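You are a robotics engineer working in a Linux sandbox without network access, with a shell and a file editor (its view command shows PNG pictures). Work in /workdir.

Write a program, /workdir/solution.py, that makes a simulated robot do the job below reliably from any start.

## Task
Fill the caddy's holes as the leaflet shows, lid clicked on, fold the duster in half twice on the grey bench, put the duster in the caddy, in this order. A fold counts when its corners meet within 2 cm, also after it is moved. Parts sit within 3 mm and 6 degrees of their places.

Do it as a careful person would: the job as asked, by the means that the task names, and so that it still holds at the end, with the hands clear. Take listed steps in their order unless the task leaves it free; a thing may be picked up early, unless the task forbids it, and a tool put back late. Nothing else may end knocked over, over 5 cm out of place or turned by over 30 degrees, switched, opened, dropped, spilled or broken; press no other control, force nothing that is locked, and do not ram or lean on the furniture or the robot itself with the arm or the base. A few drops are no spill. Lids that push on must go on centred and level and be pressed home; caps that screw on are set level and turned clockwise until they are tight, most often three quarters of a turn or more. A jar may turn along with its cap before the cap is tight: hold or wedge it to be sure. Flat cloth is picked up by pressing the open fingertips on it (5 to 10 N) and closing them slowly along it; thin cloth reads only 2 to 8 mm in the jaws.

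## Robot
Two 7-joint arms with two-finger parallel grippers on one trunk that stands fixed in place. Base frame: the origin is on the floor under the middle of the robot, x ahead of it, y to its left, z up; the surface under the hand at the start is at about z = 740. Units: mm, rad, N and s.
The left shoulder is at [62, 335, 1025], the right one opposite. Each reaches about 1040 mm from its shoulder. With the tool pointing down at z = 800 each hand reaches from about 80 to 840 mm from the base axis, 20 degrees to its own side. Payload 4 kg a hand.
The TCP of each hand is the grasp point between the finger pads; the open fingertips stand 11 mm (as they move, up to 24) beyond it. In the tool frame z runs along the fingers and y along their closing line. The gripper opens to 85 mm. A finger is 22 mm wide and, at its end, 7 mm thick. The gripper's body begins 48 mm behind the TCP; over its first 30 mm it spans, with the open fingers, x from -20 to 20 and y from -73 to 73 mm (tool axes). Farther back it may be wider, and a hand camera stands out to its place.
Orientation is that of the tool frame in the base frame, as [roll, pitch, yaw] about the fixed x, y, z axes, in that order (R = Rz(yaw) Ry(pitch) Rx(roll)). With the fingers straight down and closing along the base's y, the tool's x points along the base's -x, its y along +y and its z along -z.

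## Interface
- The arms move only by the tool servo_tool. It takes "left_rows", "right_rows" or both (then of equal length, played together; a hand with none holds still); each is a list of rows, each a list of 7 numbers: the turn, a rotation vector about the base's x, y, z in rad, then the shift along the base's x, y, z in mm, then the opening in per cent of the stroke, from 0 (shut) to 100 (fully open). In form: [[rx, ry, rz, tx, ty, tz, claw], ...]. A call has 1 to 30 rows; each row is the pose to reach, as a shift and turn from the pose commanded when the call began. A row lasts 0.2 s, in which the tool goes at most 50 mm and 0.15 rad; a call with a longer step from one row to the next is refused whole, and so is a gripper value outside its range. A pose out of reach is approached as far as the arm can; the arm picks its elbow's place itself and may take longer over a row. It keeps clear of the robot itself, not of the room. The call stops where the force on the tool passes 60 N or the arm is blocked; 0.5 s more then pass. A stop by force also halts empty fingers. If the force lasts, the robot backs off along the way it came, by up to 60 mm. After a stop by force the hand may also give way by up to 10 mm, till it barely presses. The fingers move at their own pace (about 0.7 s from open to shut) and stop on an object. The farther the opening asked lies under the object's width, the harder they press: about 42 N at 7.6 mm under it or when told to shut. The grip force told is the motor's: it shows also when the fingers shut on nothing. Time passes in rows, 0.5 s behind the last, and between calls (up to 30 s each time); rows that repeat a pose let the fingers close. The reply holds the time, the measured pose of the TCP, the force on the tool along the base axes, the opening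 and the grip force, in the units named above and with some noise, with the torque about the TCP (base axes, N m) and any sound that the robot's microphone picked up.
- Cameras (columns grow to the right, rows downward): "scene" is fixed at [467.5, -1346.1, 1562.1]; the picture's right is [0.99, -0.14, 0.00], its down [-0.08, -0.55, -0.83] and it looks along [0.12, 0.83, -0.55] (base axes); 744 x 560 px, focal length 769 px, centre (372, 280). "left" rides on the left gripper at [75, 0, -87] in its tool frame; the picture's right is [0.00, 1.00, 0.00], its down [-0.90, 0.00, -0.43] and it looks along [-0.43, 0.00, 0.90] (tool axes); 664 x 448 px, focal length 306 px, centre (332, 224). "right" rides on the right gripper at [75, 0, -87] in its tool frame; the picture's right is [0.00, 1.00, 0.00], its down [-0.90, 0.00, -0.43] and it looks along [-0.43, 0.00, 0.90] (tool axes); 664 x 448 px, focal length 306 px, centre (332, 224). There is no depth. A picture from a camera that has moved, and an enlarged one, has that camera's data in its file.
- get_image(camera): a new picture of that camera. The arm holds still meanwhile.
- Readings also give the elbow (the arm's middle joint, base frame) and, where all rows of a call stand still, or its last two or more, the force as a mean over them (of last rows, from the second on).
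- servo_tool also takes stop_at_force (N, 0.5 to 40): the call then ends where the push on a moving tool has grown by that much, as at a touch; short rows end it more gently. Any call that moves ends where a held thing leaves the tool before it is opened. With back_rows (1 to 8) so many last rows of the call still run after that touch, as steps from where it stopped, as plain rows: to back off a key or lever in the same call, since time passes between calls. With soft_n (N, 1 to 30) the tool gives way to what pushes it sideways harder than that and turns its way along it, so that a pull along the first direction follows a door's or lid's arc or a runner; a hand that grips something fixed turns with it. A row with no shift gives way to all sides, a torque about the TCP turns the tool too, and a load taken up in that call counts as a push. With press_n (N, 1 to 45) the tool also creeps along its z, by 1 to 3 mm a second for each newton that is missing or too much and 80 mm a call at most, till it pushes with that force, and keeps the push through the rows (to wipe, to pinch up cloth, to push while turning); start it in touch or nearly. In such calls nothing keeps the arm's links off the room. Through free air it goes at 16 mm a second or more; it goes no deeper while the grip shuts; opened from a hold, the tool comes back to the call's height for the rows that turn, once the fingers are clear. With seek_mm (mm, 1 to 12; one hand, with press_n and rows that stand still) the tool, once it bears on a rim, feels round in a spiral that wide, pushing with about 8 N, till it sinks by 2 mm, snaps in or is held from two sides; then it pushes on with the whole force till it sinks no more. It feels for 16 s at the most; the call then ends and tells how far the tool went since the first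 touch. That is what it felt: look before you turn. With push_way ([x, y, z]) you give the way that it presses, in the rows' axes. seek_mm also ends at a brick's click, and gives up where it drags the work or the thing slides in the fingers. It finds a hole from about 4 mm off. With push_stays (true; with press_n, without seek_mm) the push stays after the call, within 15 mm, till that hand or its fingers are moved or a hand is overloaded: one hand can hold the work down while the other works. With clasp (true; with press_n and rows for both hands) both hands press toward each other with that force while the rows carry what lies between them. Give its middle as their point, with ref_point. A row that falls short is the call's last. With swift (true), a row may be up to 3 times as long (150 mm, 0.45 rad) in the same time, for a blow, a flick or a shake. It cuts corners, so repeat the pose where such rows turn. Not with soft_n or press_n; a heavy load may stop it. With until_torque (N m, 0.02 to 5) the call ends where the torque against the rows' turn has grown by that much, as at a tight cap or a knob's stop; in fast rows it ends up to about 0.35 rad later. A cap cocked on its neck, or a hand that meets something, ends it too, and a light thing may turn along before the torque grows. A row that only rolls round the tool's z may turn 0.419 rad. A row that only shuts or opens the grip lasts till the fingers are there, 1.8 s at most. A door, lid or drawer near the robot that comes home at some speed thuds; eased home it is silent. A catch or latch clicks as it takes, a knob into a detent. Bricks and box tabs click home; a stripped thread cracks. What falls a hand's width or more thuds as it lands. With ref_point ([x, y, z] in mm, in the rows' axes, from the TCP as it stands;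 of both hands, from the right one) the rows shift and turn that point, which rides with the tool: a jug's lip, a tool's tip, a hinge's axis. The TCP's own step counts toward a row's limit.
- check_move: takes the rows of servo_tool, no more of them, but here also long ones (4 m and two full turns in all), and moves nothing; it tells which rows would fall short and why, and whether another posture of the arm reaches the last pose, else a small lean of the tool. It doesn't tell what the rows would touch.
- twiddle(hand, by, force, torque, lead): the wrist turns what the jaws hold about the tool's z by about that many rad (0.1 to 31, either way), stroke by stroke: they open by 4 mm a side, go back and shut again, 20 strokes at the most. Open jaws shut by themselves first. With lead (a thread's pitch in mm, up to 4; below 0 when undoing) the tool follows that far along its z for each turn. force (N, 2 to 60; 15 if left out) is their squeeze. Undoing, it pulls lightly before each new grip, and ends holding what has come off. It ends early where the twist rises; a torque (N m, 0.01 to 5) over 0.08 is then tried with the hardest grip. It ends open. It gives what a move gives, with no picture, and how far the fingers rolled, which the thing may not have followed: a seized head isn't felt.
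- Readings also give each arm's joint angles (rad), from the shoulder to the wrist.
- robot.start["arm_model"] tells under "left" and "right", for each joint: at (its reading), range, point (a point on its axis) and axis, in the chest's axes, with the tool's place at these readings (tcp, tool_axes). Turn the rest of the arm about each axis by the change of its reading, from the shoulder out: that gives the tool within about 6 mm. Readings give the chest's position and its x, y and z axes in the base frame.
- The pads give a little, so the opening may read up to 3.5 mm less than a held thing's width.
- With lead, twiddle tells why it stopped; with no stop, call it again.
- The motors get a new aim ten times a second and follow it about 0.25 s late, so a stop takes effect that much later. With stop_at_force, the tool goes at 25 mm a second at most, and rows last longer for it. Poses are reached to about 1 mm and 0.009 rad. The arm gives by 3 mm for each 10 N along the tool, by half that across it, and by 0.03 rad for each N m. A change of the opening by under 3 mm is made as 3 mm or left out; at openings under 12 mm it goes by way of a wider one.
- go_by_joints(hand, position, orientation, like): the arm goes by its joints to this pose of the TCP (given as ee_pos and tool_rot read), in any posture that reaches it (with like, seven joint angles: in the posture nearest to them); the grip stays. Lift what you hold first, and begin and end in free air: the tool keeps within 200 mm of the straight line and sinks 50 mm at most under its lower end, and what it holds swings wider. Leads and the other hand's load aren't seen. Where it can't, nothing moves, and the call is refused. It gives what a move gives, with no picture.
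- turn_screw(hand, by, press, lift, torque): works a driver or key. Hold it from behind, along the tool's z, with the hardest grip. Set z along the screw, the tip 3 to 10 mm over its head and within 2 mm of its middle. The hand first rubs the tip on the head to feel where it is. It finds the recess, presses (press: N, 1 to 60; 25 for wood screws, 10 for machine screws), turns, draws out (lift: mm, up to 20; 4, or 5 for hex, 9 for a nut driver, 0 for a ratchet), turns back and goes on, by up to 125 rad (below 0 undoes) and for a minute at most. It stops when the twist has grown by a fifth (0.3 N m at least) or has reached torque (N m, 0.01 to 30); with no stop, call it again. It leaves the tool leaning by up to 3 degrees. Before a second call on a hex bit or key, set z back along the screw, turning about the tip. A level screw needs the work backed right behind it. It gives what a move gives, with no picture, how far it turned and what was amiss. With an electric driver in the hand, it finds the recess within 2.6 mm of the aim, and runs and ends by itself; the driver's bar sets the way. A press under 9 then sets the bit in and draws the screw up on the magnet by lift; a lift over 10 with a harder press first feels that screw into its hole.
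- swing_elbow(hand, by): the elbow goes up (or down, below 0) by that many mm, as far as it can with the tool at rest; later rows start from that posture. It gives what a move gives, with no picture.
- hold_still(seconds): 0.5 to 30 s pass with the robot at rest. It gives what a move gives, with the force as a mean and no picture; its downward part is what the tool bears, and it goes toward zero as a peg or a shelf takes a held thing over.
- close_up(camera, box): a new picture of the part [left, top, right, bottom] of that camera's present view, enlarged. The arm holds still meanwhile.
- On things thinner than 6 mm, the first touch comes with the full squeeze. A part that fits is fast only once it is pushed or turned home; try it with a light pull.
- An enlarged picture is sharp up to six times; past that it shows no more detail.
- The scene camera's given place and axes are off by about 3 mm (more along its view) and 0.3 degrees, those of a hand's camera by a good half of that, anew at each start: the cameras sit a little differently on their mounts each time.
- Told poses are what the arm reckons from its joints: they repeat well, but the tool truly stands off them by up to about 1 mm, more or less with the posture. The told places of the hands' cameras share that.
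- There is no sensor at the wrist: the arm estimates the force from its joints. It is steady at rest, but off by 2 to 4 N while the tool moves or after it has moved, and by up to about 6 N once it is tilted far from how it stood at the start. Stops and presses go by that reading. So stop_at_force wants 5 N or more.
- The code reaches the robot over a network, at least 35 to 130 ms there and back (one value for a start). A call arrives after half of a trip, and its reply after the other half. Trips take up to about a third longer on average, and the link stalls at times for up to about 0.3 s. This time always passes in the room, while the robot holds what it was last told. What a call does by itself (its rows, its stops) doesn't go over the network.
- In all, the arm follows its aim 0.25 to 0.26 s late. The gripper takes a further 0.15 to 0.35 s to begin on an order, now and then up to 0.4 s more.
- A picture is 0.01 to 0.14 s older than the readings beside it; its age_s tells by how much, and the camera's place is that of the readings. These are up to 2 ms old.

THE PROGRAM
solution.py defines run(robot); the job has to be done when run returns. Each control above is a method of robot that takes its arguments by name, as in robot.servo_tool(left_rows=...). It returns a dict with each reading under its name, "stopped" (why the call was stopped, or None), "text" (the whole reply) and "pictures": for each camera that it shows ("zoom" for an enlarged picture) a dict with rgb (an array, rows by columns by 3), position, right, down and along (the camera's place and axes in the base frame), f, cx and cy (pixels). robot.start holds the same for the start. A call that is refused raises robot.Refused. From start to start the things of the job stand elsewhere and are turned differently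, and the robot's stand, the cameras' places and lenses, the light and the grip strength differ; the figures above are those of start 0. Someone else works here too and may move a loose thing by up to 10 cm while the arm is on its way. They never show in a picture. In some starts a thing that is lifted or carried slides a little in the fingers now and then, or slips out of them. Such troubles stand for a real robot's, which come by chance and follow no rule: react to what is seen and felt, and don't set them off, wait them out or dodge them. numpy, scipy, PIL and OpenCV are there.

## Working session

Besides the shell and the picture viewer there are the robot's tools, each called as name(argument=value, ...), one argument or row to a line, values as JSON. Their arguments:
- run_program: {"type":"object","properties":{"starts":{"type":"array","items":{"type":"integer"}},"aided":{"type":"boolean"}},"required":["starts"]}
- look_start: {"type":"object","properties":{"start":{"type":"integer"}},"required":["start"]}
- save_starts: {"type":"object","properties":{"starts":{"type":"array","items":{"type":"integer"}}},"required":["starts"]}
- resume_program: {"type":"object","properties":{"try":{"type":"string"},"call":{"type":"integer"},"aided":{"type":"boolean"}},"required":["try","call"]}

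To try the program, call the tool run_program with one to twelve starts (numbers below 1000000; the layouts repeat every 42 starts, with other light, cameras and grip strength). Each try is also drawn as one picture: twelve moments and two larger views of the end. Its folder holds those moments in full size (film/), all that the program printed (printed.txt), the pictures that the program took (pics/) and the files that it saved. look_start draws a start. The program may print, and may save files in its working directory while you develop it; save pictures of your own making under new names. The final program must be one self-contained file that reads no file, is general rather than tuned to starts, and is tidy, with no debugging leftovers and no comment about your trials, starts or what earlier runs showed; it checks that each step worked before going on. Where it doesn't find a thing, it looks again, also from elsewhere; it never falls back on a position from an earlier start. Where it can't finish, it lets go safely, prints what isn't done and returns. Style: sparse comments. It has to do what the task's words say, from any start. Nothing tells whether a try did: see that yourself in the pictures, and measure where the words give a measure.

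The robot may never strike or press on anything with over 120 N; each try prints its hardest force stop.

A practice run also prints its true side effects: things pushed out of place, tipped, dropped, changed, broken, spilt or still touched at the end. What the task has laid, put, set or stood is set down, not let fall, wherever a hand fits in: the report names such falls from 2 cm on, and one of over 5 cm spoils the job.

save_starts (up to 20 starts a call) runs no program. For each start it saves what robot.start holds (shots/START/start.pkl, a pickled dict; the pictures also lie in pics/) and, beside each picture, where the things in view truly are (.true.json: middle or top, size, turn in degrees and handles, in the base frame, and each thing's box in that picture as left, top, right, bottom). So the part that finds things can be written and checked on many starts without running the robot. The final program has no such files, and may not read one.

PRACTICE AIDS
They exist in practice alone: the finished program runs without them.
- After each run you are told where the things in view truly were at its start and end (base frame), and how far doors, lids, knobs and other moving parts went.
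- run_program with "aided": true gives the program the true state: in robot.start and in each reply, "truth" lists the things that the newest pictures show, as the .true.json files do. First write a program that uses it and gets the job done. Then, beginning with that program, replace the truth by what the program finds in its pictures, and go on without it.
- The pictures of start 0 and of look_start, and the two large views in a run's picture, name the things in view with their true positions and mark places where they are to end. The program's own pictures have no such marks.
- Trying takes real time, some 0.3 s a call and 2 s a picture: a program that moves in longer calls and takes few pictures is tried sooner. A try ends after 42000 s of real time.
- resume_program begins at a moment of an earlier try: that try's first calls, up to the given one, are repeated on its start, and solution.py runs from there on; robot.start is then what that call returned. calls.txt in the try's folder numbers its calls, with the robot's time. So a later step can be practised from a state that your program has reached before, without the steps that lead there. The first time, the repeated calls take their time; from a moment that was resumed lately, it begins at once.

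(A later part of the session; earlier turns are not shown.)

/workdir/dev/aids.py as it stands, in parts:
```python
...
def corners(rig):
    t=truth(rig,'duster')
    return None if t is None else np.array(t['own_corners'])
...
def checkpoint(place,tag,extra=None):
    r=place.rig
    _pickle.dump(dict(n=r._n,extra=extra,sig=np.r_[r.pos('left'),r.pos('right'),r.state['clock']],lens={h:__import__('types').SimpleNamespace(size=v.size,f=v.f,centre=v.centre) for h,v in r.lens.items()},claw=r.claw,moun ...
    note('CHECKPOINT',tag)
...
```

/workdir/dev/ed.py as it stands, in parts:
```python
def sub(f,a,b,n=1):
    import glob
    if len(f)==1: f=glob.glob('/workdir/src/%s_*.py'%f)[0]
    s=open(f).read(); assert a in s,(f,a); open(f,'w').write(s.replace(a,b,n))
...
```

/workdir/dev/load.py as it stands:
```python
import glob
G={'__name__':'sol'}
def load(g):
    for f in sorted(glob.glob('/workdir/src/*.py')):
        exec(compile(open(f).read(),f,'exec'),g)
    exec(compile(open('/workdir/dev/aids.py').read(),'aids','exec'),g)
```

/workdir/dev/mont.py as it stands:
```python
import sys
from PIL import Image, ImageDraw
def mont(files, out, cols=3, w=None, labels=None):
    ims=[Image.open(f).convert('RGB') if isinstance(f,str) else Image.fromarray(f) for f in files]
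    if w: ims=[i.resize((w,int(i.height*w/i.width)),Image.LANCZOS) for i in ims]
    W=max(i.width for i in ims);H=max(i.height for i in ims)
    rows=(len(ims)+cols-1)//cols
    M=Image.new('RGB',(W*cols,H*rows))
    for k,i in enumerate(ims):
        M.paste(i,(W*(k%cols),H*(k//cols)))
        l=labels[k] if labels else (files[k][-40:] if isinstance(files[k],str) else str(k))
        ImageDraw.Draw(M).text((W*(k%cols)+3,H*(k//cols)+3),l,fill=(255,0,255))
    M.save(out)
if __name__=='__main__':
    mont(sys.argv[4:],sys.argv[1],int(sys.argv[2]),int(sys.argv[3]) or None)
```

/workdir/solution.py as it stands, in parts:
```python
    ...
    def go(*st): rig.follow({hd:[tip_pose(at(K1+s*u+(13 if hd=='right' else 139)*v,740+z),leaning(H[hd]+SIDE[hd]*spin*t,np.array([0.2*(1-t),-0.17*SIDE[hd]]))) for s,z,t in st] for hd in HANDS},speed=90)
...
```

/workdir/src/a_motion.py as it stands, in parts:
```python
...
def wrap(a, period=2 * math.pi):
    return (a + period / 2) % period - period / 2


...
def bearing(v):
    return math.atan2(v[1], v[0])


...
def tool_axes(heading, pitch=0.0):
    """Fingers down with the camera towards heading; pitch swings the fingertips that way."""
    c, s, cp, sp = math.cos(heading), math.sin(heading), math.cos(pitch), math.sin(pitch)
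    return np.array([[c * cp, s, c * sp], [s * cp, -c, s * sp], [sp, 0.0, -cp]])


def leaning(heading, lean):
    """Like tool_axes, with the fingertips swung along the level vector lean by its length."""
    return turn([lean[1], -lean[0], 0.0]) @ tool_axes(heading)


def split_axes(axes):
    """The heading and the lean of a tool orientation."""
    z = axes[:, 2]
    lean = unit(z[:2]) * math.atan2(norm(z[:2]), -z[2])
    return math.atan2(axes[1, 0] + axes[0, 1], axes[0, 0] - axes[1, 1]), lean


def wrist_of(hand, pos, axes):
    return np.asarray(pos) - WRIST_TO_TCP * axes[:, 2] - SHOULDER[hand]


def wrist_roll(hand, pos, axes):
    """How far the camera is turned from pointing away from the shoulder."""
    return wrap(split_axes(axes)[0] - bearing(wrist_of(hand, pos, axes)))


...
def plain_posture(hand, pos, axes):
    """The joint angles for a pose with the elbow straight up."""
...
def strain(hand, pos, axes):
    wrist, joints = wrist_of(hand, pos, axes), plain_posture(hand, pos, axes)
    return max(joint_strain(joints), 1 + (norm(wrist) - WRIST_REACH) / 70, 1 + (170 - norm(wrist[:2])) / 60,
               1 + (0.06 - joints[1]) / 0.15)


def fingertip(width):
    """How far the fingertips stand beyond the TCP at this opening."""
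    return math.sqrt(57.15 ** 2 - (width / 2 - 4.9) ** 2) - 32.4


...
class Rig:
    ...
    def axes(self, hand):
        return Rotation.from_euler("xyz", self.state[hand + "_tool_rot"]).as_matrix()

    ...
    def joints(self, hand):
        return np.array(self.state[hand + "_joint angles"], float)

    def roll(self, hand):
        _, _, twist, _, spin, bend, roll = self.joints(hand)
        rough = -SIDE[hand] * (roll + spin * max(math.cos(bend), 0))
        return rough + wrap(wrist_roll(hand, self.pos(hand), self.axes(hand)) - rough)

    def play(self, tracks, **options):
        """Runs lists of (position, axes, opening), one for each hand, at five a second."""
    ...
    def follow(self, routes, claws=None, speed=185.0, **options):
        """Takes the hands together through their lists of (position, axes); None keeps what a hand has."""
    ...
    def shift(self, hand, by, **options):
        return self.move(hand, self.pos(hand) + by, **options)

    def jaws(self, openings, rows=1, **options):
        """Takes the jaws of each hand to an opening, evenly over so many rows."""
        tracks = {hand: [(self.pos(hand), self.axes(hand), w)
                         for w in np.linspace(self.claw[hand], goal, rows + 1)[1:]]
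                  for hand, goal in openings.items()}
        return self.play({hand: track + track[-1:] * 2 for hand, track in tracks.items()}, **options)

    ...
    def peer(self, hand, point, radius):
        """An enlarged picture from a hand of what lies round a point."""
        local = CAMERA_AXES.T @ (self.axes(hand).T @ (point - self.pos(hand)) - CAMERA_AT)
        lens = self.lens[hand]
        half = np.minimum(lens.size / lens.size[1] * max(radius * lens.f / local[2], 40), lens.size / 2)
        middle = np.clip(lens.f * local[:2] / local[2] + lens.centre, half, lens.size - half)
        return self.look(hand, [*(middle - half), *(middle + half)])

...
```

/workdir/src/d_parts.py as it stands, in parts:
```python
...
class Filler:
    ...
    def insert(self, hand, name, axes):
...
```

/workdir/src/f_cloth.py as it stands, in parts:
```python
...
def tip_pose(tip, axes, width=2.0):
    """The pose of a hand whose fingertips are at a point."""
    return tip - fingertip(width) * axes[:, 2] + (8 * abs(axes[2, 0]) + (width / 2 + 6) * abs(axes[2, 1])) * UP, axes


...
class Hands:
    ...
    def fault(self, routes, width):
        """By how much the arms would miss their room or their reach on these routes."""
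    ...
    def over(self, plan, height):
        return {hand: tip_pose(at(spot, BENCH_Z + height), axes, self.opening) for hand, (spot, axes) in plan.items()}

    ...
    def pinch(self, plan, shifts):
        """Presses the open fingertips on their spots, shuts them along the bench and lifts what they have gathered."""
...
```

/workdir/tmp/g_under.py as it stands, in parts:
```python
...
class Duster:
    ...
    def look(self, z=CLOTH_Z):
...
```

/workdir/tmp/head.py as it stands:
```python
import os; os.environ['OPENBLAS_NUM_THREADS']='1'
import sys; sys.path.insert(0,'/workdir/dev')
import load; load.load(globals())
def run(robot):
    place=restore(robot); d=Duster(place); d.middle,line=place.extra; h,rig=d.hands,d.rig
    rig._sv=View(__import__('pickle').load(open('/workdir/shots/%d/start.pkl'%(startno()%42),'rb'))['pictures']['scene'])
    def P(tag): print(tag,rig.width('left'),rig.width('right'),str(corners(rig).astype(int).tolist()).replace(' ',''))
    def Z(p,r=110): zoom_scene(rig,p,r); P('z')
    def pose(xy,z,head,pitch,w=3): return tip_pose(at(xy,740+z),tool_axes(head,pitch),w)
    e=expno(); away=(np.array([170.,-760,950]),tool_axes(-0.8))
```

```bash
cd /workdir; cat dev/aids.py; cat tmp/p.py; cat src/c_world.py
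```

```text
import time as _time, pickle as _pickle
np.set_printoptions(precision=1,suppress=True,linewidth=200)
def truth(rig,name):
    for t in rig.state.get('truth') or []:
        if t['name']==name: return t
def corners(rig):
    t=truth(rig,'duster')
    return None if t is None else np.array(t['own_corners'])
def zoom_scene(rig,p,r=250):
    v=View(rig.robot.start['pictures']['scene']) if 'scene' in rig.robot.start['pictures'] else getattr(rig,'_sv',None) or rig.look('scene')
    rig._sv=v
    c=v.project(p); s=r*v.f/norm(p-v.origin)
    return rig.look('scene',[max(0,c[0]-s*1.33),max(0,c[1]-s),min(744,c[0]+s*1.33),min(560,c[1]+s)])
def show(rig,tag):
    t=truth(rig,'duster')
    print(tag,'t=%.0f'%rig.state['clock'],'real %.0f'%(_time.time()-_T0),'w',rig.width('left'),rig.width('right'),None if t is None else (np.array(t['own_corners']).astype(int).tolist(),t['lies_open'],{k:v for k,v in t.items() if k not in('name','centre','corners','own_corners','lies_open','box')}),rig.state['stopped'] or '')
_T0=_time.time()
_RIG=[None]
def note(*a):
    r=_RIG[0]
    s=' '.join(('%.2f'%x if isinstance(x,float) else np.array2string(x,precision=2 if abs(x).max()<20 else 1) if isinstance(x,np.ndarray) and x.size else str(x)) for x in a).replace('\n','')
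    if r is None: print(s); return
    with open('notes.txt','a') as f: f.write('[%d t%.0f] %s\n'%(getattr(r,'_n',0),r.state.get('clock',0),s))
_STD=('clock','left_','right_','chest','left joints','right joints','taken')
_call0=Rig.call
def _call(self,name,**a):
    _RIG[0]=self; self._n=getattr(self,'_n',0)+1; t0=_time.time()
    try: r=_call0(self,name,**a)
    except Exception as e:
        note('REFUSED',name,str(e)[:300]); raise
    extra=' | '.join(l for l in r['text'].split('\n') if not l.startswith(_STD) and 'times; it has' not in l and not (l.startswith('hardest press') and l==getattr(self,'_hp',None)))
    for l in r['text'].split('\n'):
        if l.startswith('hardest press'): self._hp=l
    hs=[h for h in HANDS if h+'_rows' in a or a.get('hand')==h]
    with open('trace.txt','a') as f:
        f.write('%d t%.1f (%.0fs) %s %s '%(self._n,self.state['clock'],_time.time()-_T0,name,{k:(len(v) if k.endswith('_rows') and isinstance(v,list) else v) for k,v in a.items()}))
        for h in hs:
            hd,ln=split_axes(self.axes(h)); f.write('%s %s hd%.0f lean%s w%.1f F%s J%s '%(h[0],self.pos(h),math.degrees(hd),np.round(np.degrees(ln)),self.width(h),self.force(h),np.array(self.state[h+'_joint angles'])))
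        t=truth(self,'duster')
        if t and hs: f.write(' C%s'%np.array(t['own_corners']).astype(int).tolist())
        f.write(' '+extra+'\n')
    if extra and 'changed by as much as was asked' not in extra and not (extra.startswith('stops so far') and '|' not in extra): note('  >>',extra[:260])
    if 'camera' in a:
        c=a['camera']
        with open('views.pkl','ab') as f: _pickle.dump((self._n,c,(self.pos(c),self.axes(c),self.width(c),self.mount[c]) if c in HANDS else None,self.cast.get(c),{k:v for k,v in self.state.items() if k not in('pictures','text','arm_model')}),f)
    return r
Rig.call=_call
def checkpoint(place,tag,extra=None):
    r=place.rig
    _pickle.dump(dict(n=r._n,extra=extra,sig=np.r_[r.pos('left'),r.pos('right'),r.state['clock']],lens={h:__import__('types').SimpleNamespace(size=v.size,f=v.f,centre=v.centre) for h,v in r.lens.items()},claw=r.claw,mount=r.mount,cast=r.cast,place={k:v for k,v in place.__dict__.items() if k!='rig'}),open('cp_%s.pkl'%tag,'wb'))
    note('CHECKPOINT',tag)
TN={'can':'blue polish can','lid':'can lid','stick':'white lime stick','bar':'red rouge bar','brush':'dabbing brush'}
def true_hold(rig,hand,name,origin,axes):
    t=truth(rig,TN[name])
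    if not t: return ''
    d=np.array(t['centre'])-origin-SIZES[name][1]/2*axes[:,2]
    return 'TRUE(tool) %s tilt %s pitch %.1f'%(rig.axes(hand).T@d,t['tilt'],rig.axes(hand)[2,0])
def restore(robot):
    import glob
    for f in sorted(glob.glob('/workdir/runs/*/cp_*.pkl'))[::-1]:
        d=_pickle.load(open(f,'rb'))
        if 'sig' in d and abs(np.array(d['sig'])-np.r_[robot.start['left_ee_pos'],robot.start['right_ee_pos'],robot.start['clock']]).max()<2.5:
            r=Rig(robot); r.claw,r.mount,r.cast,r.lens,r._n=d['claw'],d['mount'],d['cast'],d['lens'],d['n']
            p=Workplace(r); p.__dict__.update(d['place']); p.extra=d.get('extra'); _RIG[0]=r; note('restored',f); return p
def cnote(c,tag):
    t=truth(c.rig,'duster'); k=np.array(t['own_corners'])
    note(tag,k.astype(int).tolist(),'sides',[int(norm(k[i]-k[i-1])) for i in range(4)],'open',t['lies_open'],'top',t['top_z'],'w',c.rig.width('left'),c.rig.width('right'))
def startno():
    import os,re
    return int(re.search(r'start(\d+)',os.getcwd()).group(1))

def tipinfo(rig,t):
    k=corners(rig); d=np.linalg.norm(k[:,:2]-t[:2],axis=1); j=int(d.argmin())
    return (j,int(d[j]))
def expno():
    n=int(open('/workdir/tmp/exp').read()); open('/workdir/tmp/exp','w').write(str(n+1)); return n
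import sys; sys.path.insert(0,'/workdir/dev')
from env import *
ims=[]
for a in sys.argv[3:]:
    if 'start' in a: r=a; V=runviews(r); continue
    lo,_,hi=a.partition('-')
    for n in range(int(lo),int(hi or lo)+1):
        if n in V:
            im=runview(r,n).rgb.copy(); cv2.putText(im,'%s %d'%(r[:3]+r[9:].rjust(3),n),(4,32),0,1.1,(255,0,255),2); ims.append(im)
sheet(ims,int(sys.argv[1]),int(sys.argv[2]))
SIZES = {"can": (26.0, 42.0), "lid": (27.0, 11.0), "stick": (13.0, 56.0), "bar": (16.0, 62.0), "brush": (12.0, 83.0)}
# For each part: its width in the jaws, the height on it that is gripped, and how far the fingertips pass that.
GRIPS = {"can": (52.0, 30.0, 8.5), "lid": (53.5, 6.5, 4.2), "stick": (26.0, 40.0, 14.0),
         "bar": (24.0, 43.0, 15.0), "brush": (20.0, 39.0, 14.0)}
PARK = {hand: (np.array([385.0, 510.0 * SIDE[hand], 950.0]), tool_axes(0.0)) for hand in HANDS}


def hand_balls(width):
    """Balls (x, y, z, radius) that fill a hand, in its tool frame; the first sixteen are the pads."""
    half, tip = width / 2, fingertip(width)
    finger = [(x, half + 3, tip - z, 5) for x in (-6, 6) for z in (5, 14, 23, 32)]
    links = [(0, half + 7, tip - 26, 9), (0, 46, -78, 21), (0, 15, -68, 20), (55, 28, -148, 24)]
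    links += [ball for x in (-6, 6) for ball in ((x, half + 18, tip - 50, 14), (x, half / 2 + 36, -56, 15))]
    body = [(80, 0, -97, 23), (-42, 0, -95, 24), (0, 0, -310, 56)] + [(0, 0, -z, 43) for z in range(118, 300, 32)]
    mirrored = [[(x, y * side, z, r) for x, y, z, r in balls for side in (1, -1)] for balls in (finger, links)]
    return np.array(mirrored[0] + mirrored[1] + body, float)


def placed(balls, pos, axes):
    return np.c_[pos + balls[:, :3] @ axes.T, balls[:, 3]]


def forearm_balls(hand, joints):
    points = chain(hand, joints)[0]
    return np.c_[np.linspace(points[5], points[3], 6), np.linspace(55, 70, 6)]


def box_distance(*overhangs):
    overhangs = np.stack(np.broadcast_arrays(*overhangs))
    return np.linalg.norm(np.maximum(overhangs, 0), axis=0) + np.minimum(overhangs.max(0), 0)


def into(frame, points):
    """The two level coordinates of points in a frame given as x, y and yaw."""
    off = np.asarray(points)[..., :2] - frame[:2]
    return off @ way(frame[2]), off @ across(way(frame[2]))


def out_of(frame, points):
    points = np.array(points, float)
    points[..., :2] = frame[:2] + points[..., :2] @ np.array([way(frame[2]), across(way(frame[2]))])
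    return points


def part_hull(name, origin, axes, margin=2.0):
    radius, height = SIZES[name]
    return origin + np.array([at((radius + margin) * way(a), z) for a in np.arange(0, 6.28, 0.4)
                              for z in (-margin, height + margin)]) @ axes.T


def part_balls(name, origin, axes):
    radius, height = SIZES[name]
    if name in ("can", "lid"):
        balls = [(*(radius - 5) * way(a), z, 5) for a in np.arange(0, 6.28, 0.785) for z in (5, height - 5)]
    else:
        balls = [(0, 0, z, radius) for z in np.linspace(radius, height - radius, 4)]
    return placed(np.array(balls, float), origin, axes)


def is_lying(axes):
    return abs(axes[2, 2]) < 0.5


def resting(name, ground, lying):
    """Makes rows of x, y and yaw into poses of a part that stands, or lies with its top towards yaw."""
    width, height, _ = GRIPS[name]
    if lying:
        return standing(lambda rows: ground(rows) + width / 2, turn([0, math.pi / 2, 0]), height * UP)
    return standing(ground)


def pose_of(poses, row):
    origins, axes = poses(np.array([row], float))
    return origins[0], axes[0]


def row_of(name, origin, axes):
    return at(origin + GRIPS[name][1] * axes[:, 2], bearing(axes[:, 2 if is_lying(axes) else 0]))


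class Workplace:
    """What stands where, and how the hands get about among it."""

    def __init__(self, rig):
        self.rig = rig
        self.bench = self.caddy = self.leaflet = None
        self.parts = {}
        self.heap = np.zeros((0, 2))

    def bench_margin(self, points):
        u, v = into(self.bench, points)
        return np.minimum(BENCH_HALF[0] - np.abs(u), BENCH_HALF[1] - np.abs(v))

    def ground(self, points):
        """The height that a thing at these places rests on."""
        u, v = into(self.caddy, points)
        return np.where((np.abs(u) < 113) & (np.abs(v) < 155), np.where(v < -71, BLOCK_TOP, CADDY_FLOOR), BENCH_Z)

    def caddy_distance(self, points):
        u, v = into(self.caddy, points)
        tray = np.maximum(np.abs(u), np.abs(v - TRAY_MIDDLE[1]))
        return np.minimum(box_distance(np.abs(u) - 113, np.abs(v + 113) - 42, points[..., 2] - BLOCK_TOP),
                          box_distance(np.abs(tray - 109) - 4, points[..., 2] - TRAY_TOP))

    def leaflet_distance(self, points):
        u, v = into(self.leaflet, points)
        height = points[..., 2] - BENCH_Z
        return box_distance(np.abs(u) - 214, np.max([0.5 * height - 0.866 * (v + 104), height - 270, v - 100], 0))

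    def room_on_bench(self, points):
        """How far these places on the bench are from its edges, the caddy and the leaflet."""
        u, v = into(self.caddy, points)
        p, q = into(self.leaflet, points)
        return np.min([self.bench_margin(points), box_distance(np.abs(u) - 113, np.abs(v) - 155),
                       box_distance(np.abs(p) - 214, np.maximum(-104 - q, q - 400))], 0)

    def arm_balls(self, hand):
        rig = self.rig
        return np.r_[placed(hand_balls(rig.width(hand)), rig.pos(hand), rig.axes(hand)), forearm_balls(hand, rig.joints(hand))]

    def clearance(self, balls, skip=(), others=None):
        """The least distance from these balls to anything but the bench, the duster and the skipped things."""
        points, radii = balls[:, :3], balls[:, 3]
        u, v = into(self.bench, points)
        distances = [self.leaflet_distance(points), BENCH_HALF[0] + 50 - u, BENCH_HALF[1] + 180 - v]
        if "caddy" not in skip and self.caddy is not None:
            distances.append(self.caddy_distance(points))
        for name, (origin, axes) in self.parts.items():
            if name not in skip:
                radius, height = SIZES[name]
                x, y, z = ((points - origin) @ axes).T
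                distances.append(box_distance(np.hypot(x, y) - radius, np.abs(z - height / 2) - height / 2))
        if others is not None:
            distances.append((np.linalg.norm(points[:, None] - others[:, :3], axis=2) - others[:, 3]).min(1) - 25)
        return float((np.min(distances, 0) - radii).min())

    def heap_distance(self, balls):
        if not len(self.heap):
            return 999.0
        level = np.linalg.norm(balls[:, None, :2] - self.heap, axis=2).min(1)
        return float((box_distance(level - 4, balls[:, 2] - BENCH_Z - 60) - balls[:, 3]).min())

    def route(self, hand, pos, axes, balls, loaded):
        """The fault and the waypoints of the best way to a pose; a load stays low, over the bench and beside the duster."""
        rig = self.rig
        start, others = rig.pos(hand), self.arm_balls(OTHER[hand])

        def room(pose):
            now = placed(balls, *pose)
            return min(self.clearance(now, others=others), self.heap_distance(now) + 10)

        def ease(joints):
            return min(self.clearance(forearm_balls(hand, joints), others=others) - 10, 60 * (1.25 - joint_strain(joints)))

        def footing(pose):
            below = at(pose[0] + 20 * pose[1][:, 2], BENCH_Z)
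            return min(self.bench_margin(below), self.heap_distance(np.array([[*below, 0]])))

        ends = (start, rig.axes(hand)), (pos, axes)
        wanted = min(12.0 if loaded else 18.0, min(map(room, ends)) - 1)
        sure, easy = min(40.0, min(map(footing, ends)) - 1), min(0.0, ease(rig.joints(hand)) - 3)
        halfway, half_turned = next(rig.legs(hand, [(pos, axes)]))[0](0.5)
        outward = unit((halfway - SHOULDER[hand])[:2])
        upright = tool_axes(split_axes(half_turned)[0])
        best = math.inf, None
        for height, (radius, turned) in itertools.product(
                (0, 860, 915, 970, 1050), ((0, None), (520, half_turned), (400, half_turned), (630, half_turned), (520, upright))):
            goals = [(at(start, height), None)] * bool(height > start[2] + 5)
            if radius:
                goals.append((at(SHOULDER[hand][:2] + radius * outward, max(height, halfway[2])), turned))
            goals += [(at(pos, height), axes)] * bool(height > pos[2] + 5) + [(pos, axes)]
            poses = rig.poses_along(hand, goals)
            fault = max(0, wanted - min(map(room, poses)))
            if loaded:
                fault += max(0, sure - min(map(footing, poses))) / 20
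            if fault < best[0] - 0.1:
                fault += max(0, easy - min(map(ease, rehearse(hand, rig.joints(hand), poses))))
            if fault < best[0] - 0.1:
                best = fault, goals
            if fault < 0.1:
                break
        return best

    def travel(self, hand, pos, axes, claw=None, load=None):
        """Brings a hand through free air to a pose; load is balls in its tool frame."""
        rig = self.rig
        loaded = load is not None
        balls = np.concatenate([hand_balls(max(rig.width(hand), claw or 0))] + [load] * loaded)
        if rig.is_at(hand, pos, axes, 1.0) and claw in (None, rig.claw[hand]):
            return
        for attempt in range(3):
            if attempt == 2 and not loaded:
                self.unwind(hand)
            self.straighten(hand, 40 if attempt == 0 else 2)
            fault, goals = self.route(hand, pos, axes, balls, loaded)
            if fault > 4:
                note("ROUTE fault", hand, attempt, float(fault), pos, rig.joints(hand))
            if fault > (4, 8, 16)[attempt]:
                continue
            held = rig.width(hand)
            rig.follow({hand: goals}, {hand: claw}, 140 if loaded else 185)
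            if loaded and rig.width(hand) < held - 2.5:
                raise Failed("the load left the fingers")
            if rig.is_at(hand, pos, axes):
                return
        raise Failed(f"the {hand} hand did not reach its place")

    def straighten(self, hand, sag):
        """Brings an arm's elbow back up if it has sunk by more than sag."""
        rig = self.rig
        top = chain(hand, plain_posture(hand, rig.pos(hand), rig.axes(hand)))[0][3, 2]
        sunk = top - chain(hand, rig.joints(hand))[0][3, 2]
        if sunk > sag:
            with contextlib.suppress(rig.robot.Refused):
                rig.call("swing_elbow", hand=hand, by=float(sunk))

    def unwind(self, hand):
        """Lifts an empty hand well clear and brings its arm back into the plain posture."""
        rig = self.rig
        rig.shift(hand, max(0.0, 1030 - rig.pos(hand)[2]) * UP)
        with contextlib.suppress(rig.robot.Refused):
            rig.unwind(hand, np.array([460.0, 310.0 * SIDE[hand], 1060.0]), tool_axes(0.0))

    def park(self, hand):
        if norm(self.rig.pos(hand) - PARK[hand][0]) > 10:
            self.travel(hand, *PARK[hand], claw=STROKE)

    def viewpoint(self, hand, point, height, unlike=()):
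        """A pose from which a hand's camera looks down on a point, away from the given camera places."""
        outward = bearing(point - SHOULDER[hand])
        now = split_axes(self.rig.axes(hand))[0]
        others, balls = self.arm_balls(OTHER[hand]), hand_balls(STROKE)
        best = None
        for swing, pitch, scale in itertools.product(np.arange(-2.4, 2.5, 0.4), (-0.25, 0, 0.2, 0.45, 0.7), (1, 0.75)):
            axes = tool_axes(outward + swing, pitch)
            sight = axes @ CAMERA_AXES @ [0, -0.27, 1]
            camera = point + sight * scale * height / sight[2]
            pos = camera - axes @ CAMERA_AT
            effort = strain(hand, pos, axes)
            cost = effort + 20 * max(effort - 0.9, 0) + 4 * norm(sight[:2]) ** 2 + 3 * (1 - scale)
            cost += 0.2 * abs(wrap(outward + swing - now)) + sum(max(0, 3 - norm(camera - u) / 50) for u in unlike)
            if best is None or cost < best[0]:
                cost += max(0, 25 - self.clearance(placed(balls, pos, axes), others=others))
            if best is None or cost < best[0]:
                best = cost, pos, axes
        return best[1:]

    def overlook(self, point, height=420.0, unlike=(), hand=None):
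        point = at(point, BENCH_Z)
        hand = hand or ("left" if point[1] > 0 else "right")
        if abs(self.rig.pos(OTHER[hand])[1] - point[1]) < 330:
            self.park(OTHER[hand])
        self.travel(hand, *self.viewpoint(hand, point, height, unlike), claw=STROKE)
        return self.picture(hand)

    def picture(self, camera):
        view = self.rig.look(camera)
        view.balance(self.rig.cast.get(camera), self.bench_box())
        corners = lattice(*[(-0.9, 0.9)] * 3)
        balls = np.concatenate([self.arm_balls(hand) for hand in HANDS if hand != camera])
        return view.without([ball[:3] + ball[3] * corners for ball in balls])

    def bench_box(self):
        return self.bench[:2] - BENCH_HALF, self.bench[:2] + [60, BENCH_HALF[1]]

    def survey(self):
        """Finds the bench, the leaflet and the caddy, and returns views of the bench."""
        rig = self.rig
        first = [rig.view_of(camera, rig.robot.start["pictures"][camera]) for camera in HANDS]
        views = []
        for x, y in ((530, 330), (560, 170), (500, 450)):
            rig.follow({hand: [(at((x, y * SIDE[hand]), 1075), tool_axes(0.0, 0.15))] for hand in HANDS})
            views += [rig.look(hand) for hand in HANDS]
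            wide = first + views + [rig.look("scene")]
            if self.find_furniture(wide):
                break
        else:
            raise Failed("the bench and the leaflet were not found")
        for view in wide:
            view.balance(None, self.bench_box())
        for hand, view in zip(HANDS, views[-2:]):
            rig.cast[hand] = view.cast
            rig.mount[hand] = mount_offset([view, rig.peer(hand, rig.pos(hand), 45)], rig.width(hand))
        rig.cast["scene"] = wide[-1].cast
        views += [self.overlook(self.bench[:2] + [-170, y]) for y in (380, -40)]
        if not self.find_caddy(wide + views[-2:]):
            self.seek_caddy()
        self.find_heap(views)
        return views

    def find_furniture(self, views):
        rows = lattice(np.arange(450, 1000, 7), np.arange(-550, 550, 7), [0])
        self.bench, bench_score = search(bench_shape(), views, standing(), rows, (1, 1, 0.001), 5, 2)
        rows = lattice(np.arange(0, 320, 20), np.arange(-440, 440, 20), np.arange(-2.17, -0.9, 0.12)) + self.bench
        self.leaflet, leaflet_score = search(leaflet_shape(), views, standing(), rows, (1, 1, 0.005), 10, 2)
        note("furniture", self.bench, bench_score, self.leaflet, leaflet_score)
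        return bench_score > 0.25 and leaflet_score > 0.28

    def find_caddy(self, views):
        rows = lattice(np.arange(-270, 220, 16), np.arange(-540, 540, 16), np.arange(0, 6.28, 0.175)) + self.bench
        found, score = search(caddy_shape(), views, standing(), rows, (1, 1, 0.008), 8, 1.5)
        note("caddy", found, score)
        if score > 0.35:
            self.set_caddy(found)
        return score > 0.35

    def seek_caddy(self):
        places = [self.bench[:2] + [-120, y] for y in (-330, -100, 150, 400)]
        for place in places if self.caddy is None else [self.caddy[:2]] + places:
            if self.find_caddy([self.overlook(place)]):
                return
        raise Failed("the caddy was not found")

    def set_caddy(self, frame):
        """Takes the caddy's new place, with the parts that are in it."""
        for name, (origin, axes) in self.parts.items():
            u, v = into(self.caddy, origin)
            if abs(u) < 113 and abs(v) < 155:
                self.parts[name] = out_of(frame, [u, v, origin[2]]), turn((frame[2] - self.caddy[2]) * UP) @ axes
        self.caddy = np.array(frame[:3])

    def find_heap(self, views):
        places = out_of(self.bench, lattice(np.arange(-380, 300, 6), np.arange(-640, 640, 6), [BENCH_Z + 14]))
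        seen = sum(view.shows(places).astype(int) for view in views)
        yellow = sum(sample(view.yellow() * view.open, view.project(places)) for view in views)
        self.heap = places[(yellow > 0.6 * seen) & (seen > 0), :2]

    def hulls(self, but=None):
        """Points round the leaflet and round each known part."""
        board = [leaflet_point(x, rise) for x in (-218, 218) for rise in (-0.03, 1.02)] + [(218, 104, 0), (-218, 104, 0)]
        parts = [part_hull(name, *pose) for name, pose in self.parts.items() if name != but]
        return [out_of(self.leaflet, np.add(board, BENCH_Z * UP))] + parts

    def spot_part(self, name, views, places, lying=False):
        """The score and the pose of the best match of a part at or between these places."""
        yaws = np.arange(0, 6.28, 0.314) if lying else (0, 0.52, 1.05) if name == "bar" else (0,)
        rows = np.concatenate([np.c_[places[:, :2], np.full(len(places), yaw)] for yaw in yaws])
        poses, spin = resting(name, self.ground, lying), 0.04 if lying else 0.07 * (name == "bar")
        row, score = search(SHAPES[name], [view.without(self.hulls(name), self.heap) for view in views], poses, rows, (1, 1, spin), 3, 1.2)
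        note("spot", name, lying, row, score)
        return score, pose_of(poses, row)

    def find_parts(self, views):
        places = out_of(self.bench, lattice(np.arange(-345, 260, 4), np.arange(-605, 605, 4)))
        places = places[self.room_on_bench(places) > 5]
        views = [view.without([out_of(self.caddy, lattice((-115, 115), (-157, 157), (BENCH_Z, TRAY_TOP)))]) for view in views]
        for name in ("bar", "can", "stick", "lid", "brush"):
            score, pose = self.spot_part(name, views, places)
            if score > 0.33:
                self.parts[name] = pose

    def seek_part(self, name, near, empty):
        """Looks for a part, standing or lying, first near a place and then all over, but not at the empty spots."""
        middles = [self.bench[:2] + [x, y] for x in (-200, 20) for y in (0, 380, -380)]
        for middle in middles if near is None else [near[:2]] + middles:
            with contextlib.suppress(Failed):
                views = [self.overlook(middle, 360)]
                views.append(self.overlook(middle, 360, [views[0].origin]))
                places = at(middle, BENCH_Z + 15) + lattice(np.arange(-220, 221, 4), np.arange(-240, 241, 4), [0])
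                pixels = np.array([view.project(places) for view in views])
                inside = np.all((pixels > 35) & (pixels < views[0].size - 35), 2).any(0) & (self.bench_margin(places) > 8)
                for spot in empty:
                    inside &= np.linalg.norm(places[:, :2] - spot, axis=1) > 14
                rests = (False,) if name == "lid" else (False, True)
                score, pose = max((self.spot_part(name, views, places[inside], lying) for lying in rests), key=lambda match: match[0])
                if score > 0.33:
                    self.parts[name] = pose
                    return
        raise Failed(f"the {name} was not found")
```

```bash
cd /workdir; echo 0 > tmp/exp; cat tmp/head.py - > solution.py <<'EOF'
    def jaw(xy,z,axes,w):
        n=axes[:,1]*-np.sign(axes[2,1]); pad=at(xy,740+z+7*abs(n[2]))
        return pad-w/2*n-fingertip(w)*axes[:,2],axes
    B=leaning(-math.pi/2,np.array([0.87,0])); W=34
    h.opening=44
    A=tool_axes(math.pi+0.02); plan={'left':(np.array([381.,96-6,0]),A)}
    h.go({**h.over(plan,70),'right':(np.array([260.,-150,900]),B)},44)
    rig.peer('left',np.array([381.,96,742]),70); P('over')
    h.pinch(plan,{'left':np.array([0,-18.])})
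    A2=leaning(math.pi+0.02,np.array([0,-0.3]))
    rig.follow({'left':[tip_pose(np.array([385.,80,740+55]),A2)]},speed=60)
    Z(np.array([380,20,770.]),110)
    route={'right':[jaw((325,35),60,B,W),jaw((335,35),2,B,W)]}
    print('fault',h.fault(route,W))
    rig.follow(route,{'right':W}); rig.look('right')
    rig.follow({'right':[jaw((395,35),2,B,W)]},speed=60); rig.look('right'); P('in')
    rig.follow({'right':[jaw((392,-5),2,B,W)]},speed=60); rig.look('right'); P('mid')
    k=corners(rig); k=k[k[:,0]<500].mean(0)
    rig.follow({'right':[jaw((k[0]+24,k[1]+16),2,B,W)]},speed=60); rig.look('right'); P('end')
    rig.jaws({'right':0},4); rig.peer('right',rig.pos('right'),50)
    Z(np.array([380,20,770.]),110)
    rig.shift('right',45*UP); rig.look('left')
    Z(np.array([380,20,770.]),110)
    checkpoint(place,'traced',(d.middle,line))
EOF
```

```text
(no output)
```

resume_program(
  try="044_start21",
  call=207,
  aided=true,
)

```text
start 21: the program crashed; ended at 393 s after 6 calls; force stops 0; side effects: none; picture: runs/049_start21/film.png
truly, at the start (base frame, mm): wooden caddy middle [560.0, -427.0, 757.0], turned -147.0 degrees; blue polish can middle [440.0, 119.0, 761.0], turned -165.0 degrees; white lime stick middle [455.0, -145.0, 768.0], turned 70.0 degrees; red rouge bar middle [416.0, -15.0, 771.0], turned 55.0 degrees; dabbing brush middle [384.0, -122.0, 781.0], turned -94.0 degrees; can lid middle [436.0, 245.0, 745.0], turned -158.0 degrees; duster middle [651.0, 141.0, 760.0], its own corners [[682.0, 242.0, 741.0], [663.0, 145.0, 741.0], [612.0, 3.0, 741.0], [648.0, 116.0, 756.0]], 19% lying open; grey bench top [675.0, -180.0, 740.0], turned -90.0 degrees; caddy top [583.0, -462.0, 746.0], turned -147.0 degrees
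truly, at the end (base frame, mm): wooden caddy middle [560.0, -427.0, 757.0], turned -147.0 degrees; blue polish can middle [561.0, -292.0, 767.0], turned 139.0 degrees; white lime stick middle [505.0, -328.0, 774.0], turned 73.0 degrees; red rouge bar middle [463.0, -357.0, 777.0], turned 33.0 degrees; dabbing brush middle [423.0, -382.0, 788.0], turned -91.0 degrees; can lid middle [561.0, -292.0, 786.0], turned -169.0 degrees; duster middle [520.0, 15.0, 742.0], its own corners [[364.0, -56.0, 742.0], [676.0, -57.0, 741.0], [681.0, -52.0, 741.0], [367.0, -56.0, 741.0]], 52% lying open; grey bench top [675.0, -180.0, 740.0], turned -90.0 degrees; caddy top [583.0, -463.0, 746.0], turned -147.0 degrees
Traceback (most recent call last):
  File "solution.py", line 17, in run
    h.go({**h.over(plan,70),'right':(np.array([260.,-150,900]),B)},44)
    ~~~~^^^^^^^^^^^^^^^^^^^^^^^^^^^^^^^^^^^^^^^^^^^^^^^^^^^^^^^^^^^^^^
  File "/workdir/src/f_cloth.py", line 84, in go
    raise Failed("the hands did not reach their places")
<run_path>.Failed: the hands did not reach their places
```

```bash
cd /workdir; cat runs/049_start21/notes.txt | cut -c1-200; python3 tmp/p.py 3 600 049_start21 208-250
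```

```text
[207 t379] restored /workdir/runs/044_start21/cp_once.pkl
[207 t379] FAULT right 242.80 [ 1.11  0.56 -0.93  2.68  1.23  1.32  1.51] 29 30
[207 t379] FAULT right 242.80 [ 1.11  0.56 -0.93  2.68  1.23  1.32  1.51] 32 35
[207 t379] FAULT right 159.73 [ 0.89  0.38 -0.71  2.69  1.13  1.16  1.62] 28 36
[207 t379] FAULT left 226.96 [ 0.21  0.59 -0.62  1.97  0.5   0.74  2.  ] 28 36
[207 t379] FAULT right 242.80 [ 1.11  0.56 -0.93  2.68  1.23  1.32  1.51] 32 42
[207 t379] FAULT right 92.68 [ 1.03  0.33 -0.7   2.69  1.19  1.07  1.69] 40 44
[207 t379] FAULT left 226.96 [ 0.21  0.59 -0.62  1.97  0.5   0.74  2.  ] 28 44
[211 t392] FAULT right 97.99 [-0.59 -0.51 -1.29  2.79  0.47 -0.03  2.47] 26 34
[211 t392] FAULT right 97.99 [-0.59 -0.51 -1.29  2.79  0.47 -0.03  2.47] 26 39
[211 t392] FAULT right 97.58 [ 0.26  0.15 -0.99  2.72  1.21  0.95  1.37] 24 36
[211 t392] FAULT left 61.26 [ 0.22  0.59 -0.61  1.97  0.49  0.74  2.  ] 31 36
[211 t392] FAULT right 97.99 [-0.59 -0.51 -1.29  2.79  0.47 -0.03  2.47] 26 46
[211 t392] FAULT right 91.09 [ 1.    0.34 -0.75  2.69  1.19  1.09  1.68] 36 40
[211 t392] FAULT left 63.67 [ 0.22  0.59 -0.61  1.97  0.49  0.74  2.  ] 27 40Traceback (most recent call last):
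  File "/workdir/tmp/p.py", line 5, in <module>
    if 'start' in a: r=a; V=runviews(r); continue
                            ~~~~~~~~^^^
  File "/workdir/dev/env.py", line 24, in runviews
    with open(f'/workdir/runs/{run}/views.pkl','rb') as f:
         ~~~~^^^^^^^^^^^^^^^^^^^^^^^^^^^^^^^^^^^^^^^
FileNotFoundError: [Errno 2] No such file or directory: '/workdir/runs/049_start21/views.pkl'
```

View /workdir/tmp/a.png

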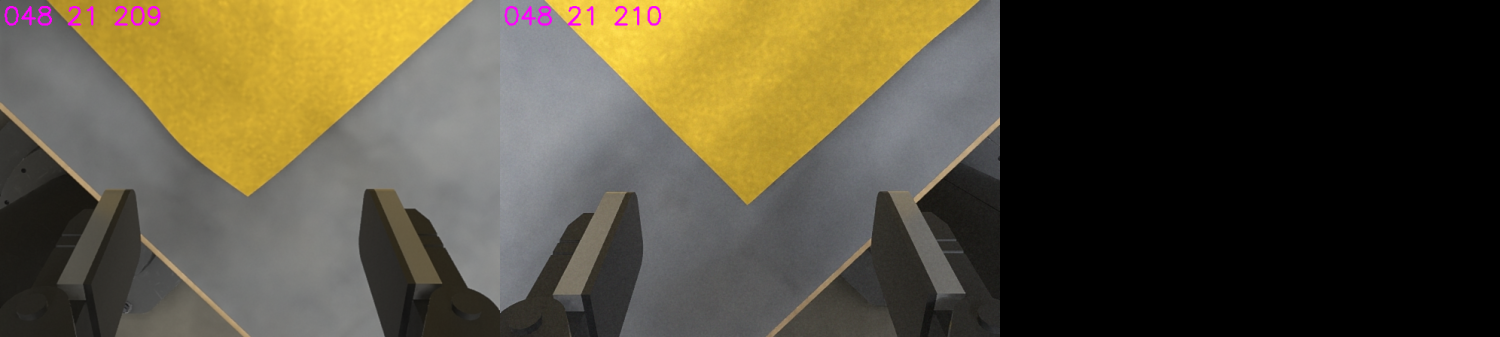

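```bash
cd /workdir; cat > tmp/t.py <<'EOF'
import sys; sys.path.insert(0,'/workdir/dev')
from env import *
B=leaning(-math.pi/2,np.array([0.87,0]))
for p in [(325,-40,830),(325,35,800),(335,35,745),(395,35,745),(390,-40,745),(390,-40,800),(520,-40,880),(300,-40,745),(300,60,745)]:
    pos=tip_pose(np.array(p,float),B,30)[0]; print(p,round(strain('right',pos,B),2),plain_posture('right',pos,B),wrist_of('right',pos,B)+SHOULDER['right'])
EOF
python3 tmp/t.py; sed -i "s/np.array(\[260.,-150,900\])/np.array([330.,-60,830])/" solution.py
```

```text
(325, -40, 830) 0.73 [ 1.5  0.6 -0.   2.4  1.5  0.9  1.8] [  70.2  -40.  1061. ]
(325, 35, 800) 0.55 [ 1.5  0.7 -0.   2.1  1.4  0.9  1.9] [  70.2   35.  1031. ]
(335, 35, 745) 0.52 [ 1.5  0.9 -0.   2.1  1.5  0.9  1.7] [ 80.2  35.  976. ]
(395, 35, 745) 0.32 [ 1.4  0.9 -0.   2.1  1.7  0.8  1.8] [140.2  35.  976. ]
(390, -40, 745) 0.52 [ 1.3  0.9 -0.   2.3  1.9  0.9  1.5] [135.2 -40.  976. ]
(390, -40, 800) 0.6 [ 1.3  0.7 -0.   2.4  1.8  0.9  1.7] [ 135.2  -40.  1031. ]
(520, -40, 880) 0.45 [ 1.   0.5 -0.   2.1  1.7  0.7  2.2] [ 265.2  -40.  1111. ]
(300, -40, 745) 0.69 [ 1.6  0.9 -0.   2.4  1.6  0.9  1.4] [ 45.2 -40.  976. ]
(300, 60, 745) 0.64 [ 1.6  0.9 -0.   2.   1.4  0.9  1.8] [ 45.2  60.  976. ]
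```

resume_program(
  try="044_start21",
  call=207,
  aided=true,
)

```text
start 21: the program crashed; ended at 393 s after 6 calls; force stops 0; side effects: none; picture: runs/050_start21/film.png
truly, at the start (base frame, mm): wooden caddy middle [560.0, -427.0, 757.0], turned -147.0 degrees; blue polish can middle [440.0, 119.0, 761.0], turned -165.0 degrees; white lime stick middle [455.0, -145.0, 768.0], turned 70.0 degrees; red rouge bar middle [416.0, -15.0, 771.0], turned 55.0 degrees; dabbing brush middle [384.0, -122.0, 781.0], turned -94.0 degrees; can lid middle [436.0, 245.0, 745.0], turned -158.0 degrees; duster middle [651.0, 141.0, 760.0], its own corners [[682.0, 242.0, 741.0], [663.0, 145.0, 741.0], [612.0, 3.0, 741.0], [648.0, 116.0, 756.0]], 19% lying open; grey bench top [675.0, -180.0, 740.0], turned -90.0 degrees; caddy top [583.0, -462.0, 746.0], turned -147.0 degrees
truly, at the end (base frame, mm): wooden caddy middle [560.0, -427.0, 757.0], turned -147.0 degrees; blue polish can middle [561.0, -292.0, 767.0], turned 139.0 degrees; white lime stick middle [505.0, -328.0, 774.0], turned 73.0 degrees; red rouge bar middle [463.0, -357.0, 777.0], turned 33.0 degrees; dabbing brush middle [423.0, -382.0, 788.0], turned -91.0 degrees; can lid middle [561.0, -292.0, 786.0], turned -169.0 degrees; duster middle [520.0, 15.0, 742.0], its own corners [[364.0, -56.0, 742.0], [676.0, -57.0, 741.0], [681.0, -52.0, 741.0], [367.0, -56.0, 741.0]], 52% lying open; grey bench top [675.0, -180.0, 740.0], turned -90.0 degrees; caddy top [583.0, -463.0, 746.0], turned -147.0 degrees
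Traceback (most recent call last):
  File "solution.py", line 17, in run
    h.go({**h.over(plan,70),'right':(np.array([330.,-60,830]),B)},44)
    ~~~~^^^^^^^^^^^^^^^^^^^^^^^^^^^^^^^^^^^^^^^^^^^^^^^^^^^^^^^^^^^^^
  File "/workdir/src/f_cloth.py", line 84, in go
    raise Failed("the hands did not reach their places")
<run_path>.Failed: the hands did not reach their places
```

```bash
cd /workdir; cat runs/050_start21/notes.txt | cut -c1-200; python3 tmp/p.py 3 600 050_start21 208-250
```

```text
[207 t379] restored /workdir/runs/044_start21/cp_once.pkl
[207 t379] FAULT right 253.65 [ 1.46  0.71  0.02  2.44  1.7   0.86 -4.73] 21 22
[207 t379] FAULT right 253.77 [ 1.46  0.71  0.02  2.44  1.7   0.86 -4.73] 19 25
[207 t379] FAULT right 164.35 [ 1.1   0.77 -0.47  2.44  1.67  1.19 -4.68] 56 57
[207 t379] FAULT left 226.97 [ 0.21  0.59 -0.62  1.97  0.5   0.74  2.  ] 27 57
[207 t379] FAULT right 253.79 [ 1.47  0.71  0.02  2.44  1.7   0.86 -4.73] 18 31
[207 t379] FAULT right 63.60 [ 1.24  0.73 -0.28  2.44  1.68  1.06 -4.7 ] 62 63
[207 t379] FAULT left 226.96 [ 0.21  0.59 -0.62  1.97  0.5   0.74  2.  ] 28 63
[211 t392] FAULT right 71.75 [ 1.41  0.71 -0.05  2.44  1.7   0.9  -4.72] 24 25
[211 t392] FAULT right 71.93 [ 1.42  0.71 -0.04  2.44  1.7   0.9  -4.72] 23 29
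[211 t392] FAULT right 72.87 [ 1.06  0.78 -0.53  2.44  1.67  1.23 -4.68] 59 60
[211 t392] FAULT left 59.96 [ 0.21  0.59 -0.61  1.97  0.49  0.74  2.  ] 39 60
[211 t392] FAULT right 71.93 [ 1.42  0.71 -0.04  2.44  1.7   0.9  -4.72] 23 36
[211 t392] FAULT right 63.28 [ 1.23  0.73 -0.29  2.44  1.68  1.06 -4.7 ] 58 59
[211 t392] FAULT left 63.34 [ 0.21  0.59 -0.61  1.97  0.49  0.74  2.  ] 30 59Traceback (most recent call last):
  File "/workdir/tmp/p.py", line 5, in <module>
    if 'start' in a: r=a; V=runviews(r); continue
                            ~~~~~~~~^^^
  File "/workdir/dev/env.py", line 24, in runviews
    with open(f'/workdir/runs/{run}/views.pkl','rb') as f:
         ~~~~^^^^^^^^^^^^^^^^^^^^^^^^^^^^^^^^^^^^^^^
FileNotFoundError: [Errno 2] No such file or directory: '/workdir/runs/050_start21/views.pkl'
```

```bash
cd /workdir; cat dev/ed.py; python3 - <<'EOF'
import sys; sys.path.insert(0,'dev')
from ed import *
sub('a','''def wrist_roll(hand, pos, axes):
    """How far the camera is turned from pointing away from the shoulder."""
    return wrap(split_axes(axes)[0] - bearing(wrist_of(hand, pos, axes)))
''','''def wrist_roll(hand, pos, axes, joints=None):
    """How far the camera is turned from pointing away from the shoulder."""
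    spin, bend, roll = (plain_posture(hand, pos, axes) if joints is None else joints)[4:]
    rough = -SIDE[hand] * (roll + spin * max(math.cos(bend), 0))
    return rough + wrap(split_axes(axes)[0] - bearing(wrist_of(hand, pos, axes)) - rough)
''')
sub('a','''    def roll(self, hand):
        _, _, twist, _, spin, bend, roll = self.joints(hand)
        rough = -SIDE[hand] * (roll + spin * max(math.cos(bend), 0))
        return rough + wrap(wrist_roll(hand, self.pos(hand), self.axes(hand)) - rough)

''','''    def roll(self, hand):
        return wrist_roll(hand, self.pos(hand), self.axes(hand), self.joints(hand))

''')
EOF
grep -n "wrist_roll\|\.roll(" src/*.py
```

```text
def sub(f,a,b,n=1):
    import glob
    if len(f)==1: f=glob.glob('/workdir/src/%s_*.py'%f)[0]
    s=open(f).read(); assert a in s,(f,a); open(f,'w').write(s.replace(a,b,n))
def between(f,a,b,new):
    import glob
    if len(f)==1: f=glob.glob('/workdir/src/%s_*.py'%f)[0]
    s=open(f).read(); i=s.index(a); j=s.index(b,i) if b else len(s); open(f,'w').write(s[:i]+new+s[j:])
src/a_motion.py:84:def wrist_roll(hand, pos, axes, joints=None):
src/a_motion.py:193:        return wrist_roll(hand, self.pos(hand), self.axes(hand), self.joints(hand))
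src/a_motion.py:219:        rough = wrist_roll(hand, *goal) - roll + swing
src/a_motion.py:229:        start, roll = (self.pos(hand), self.axes(hand)), self.roll(hand)
src/a_motion.py:233:            start, roll = goal, wrist_roll(hand, *goal) if axes is not None else roll
src/e_outline.py:55:        before, after = (np.roll(self.points, k, 0) - self.points for k in (9, -9))
```

resume_program(
  try="044_start21",
  call=207,
  aided=true,
)

```text
start 21: the program ran to its end; ended at 420 s after 24 calls; force stops 0; side effects: pk cloth is still touched; picture: runs/051_start21/film.png
truly, at the start (base frame, mm): wooden caddy middle [560.0, -427.0, 757.0], turned -147.0 degrees; blue polish can middle [440.0, 119.0, 761.0], turned -165.0 degrees; white lime stick middle [455.0, -145.0, 768.0], turned 70.0 degrees; red rouge bar middle [416.0, -15.0, 771.0], turned 55.0 degrees; dabbing brush middle [384.0, -122.0, 781.0], turned -94.0 degrees; can lid middle [436.0, 245.0, 745.0], turned -158.0 degrees; duster middle [651.0, 141.0, 760.0], its own corners [[682.0, 242.0, 741.0], [663.0, 145.0, 741.0], [612.0, 3.0, 741.0], [648.0, 116.0, 756.0]], 19% lying open; grey bench top [675.0, -180.0, 740.0], turned -90.0 degrees; caddy top [583.0, -462.0, 746.0], turned -147.0 degrees
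truly, at the end (base frame, mm): wooden caddy middle [560.0, -427.0, 757.0], turned -147.0 degrees; blue polish can middle [561.0, -292.0, 767.0], turned 139.0 degrees; white lime stick middle [505.0, -328.0, 774.0], turned 73.0 degrees; red rouge bar middle [463.0, -357.0, 777.0], turned 33.0 degrees; dabbing brush middle [423.0, -382.0, 788.0], turned -91.0 degrees; can lid middle [561.0, -292.0, 786.0], turned -169.0 degrees; duster middle [508.0, 30.0, 758.0], its own corners [[371.0, 3.0, 830.0], [646.0, -58.0, 741.0], [662.0, -49.0, 746.0], [355.0, -4.0, 743.0]], 43% lying open; grey bench top [675.0, -180.0, 740.0], turned -90.0 degrees; caddy top [583.0, -463.0, 746.0], turned -147.0 degrees
over 43.9 43.9 [[364,-56,742],[676,-57,741],[681,-52,741],[367,-56,741]]
z 2.1 43.9 [[343,-5,742],[650,-58,741],[665,-49,744],[352,-23,743]]
fault 0.0
in 2.1 34.1 [[376,10,741],[649,-58,741],[664,-49,744],[388,-18,741]]
mid 2.1 34.1 [[374,-7,781],[649,-58,741],[664,-49,744],[358,-8,743]]
end 2.1 34.1 [[369,4,779],[649,-58,741],[664,-49,744],[358,-8,742]]
z 2.1 1.6 [[371,3,784],[649,-58,741],[664,-49,744],[358,-7,743]]
z 2.1 1.6 [[371,3,830],[646,-58,741],[662,-49,746],[355,-4,743]]
```

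```bash
cd /workdir; cat runs/051_start21/notes.txt | cut -c1-200; python3 tmp/p.py 3 600 051_start21 208-250
```

```text
[207 t379] restored /workdir/runs/044_start21/cp_once.pkl
[215 t403] pinched [2.1] [2.1] [0.0]
[231 t420] CHECKPOINT traced
```

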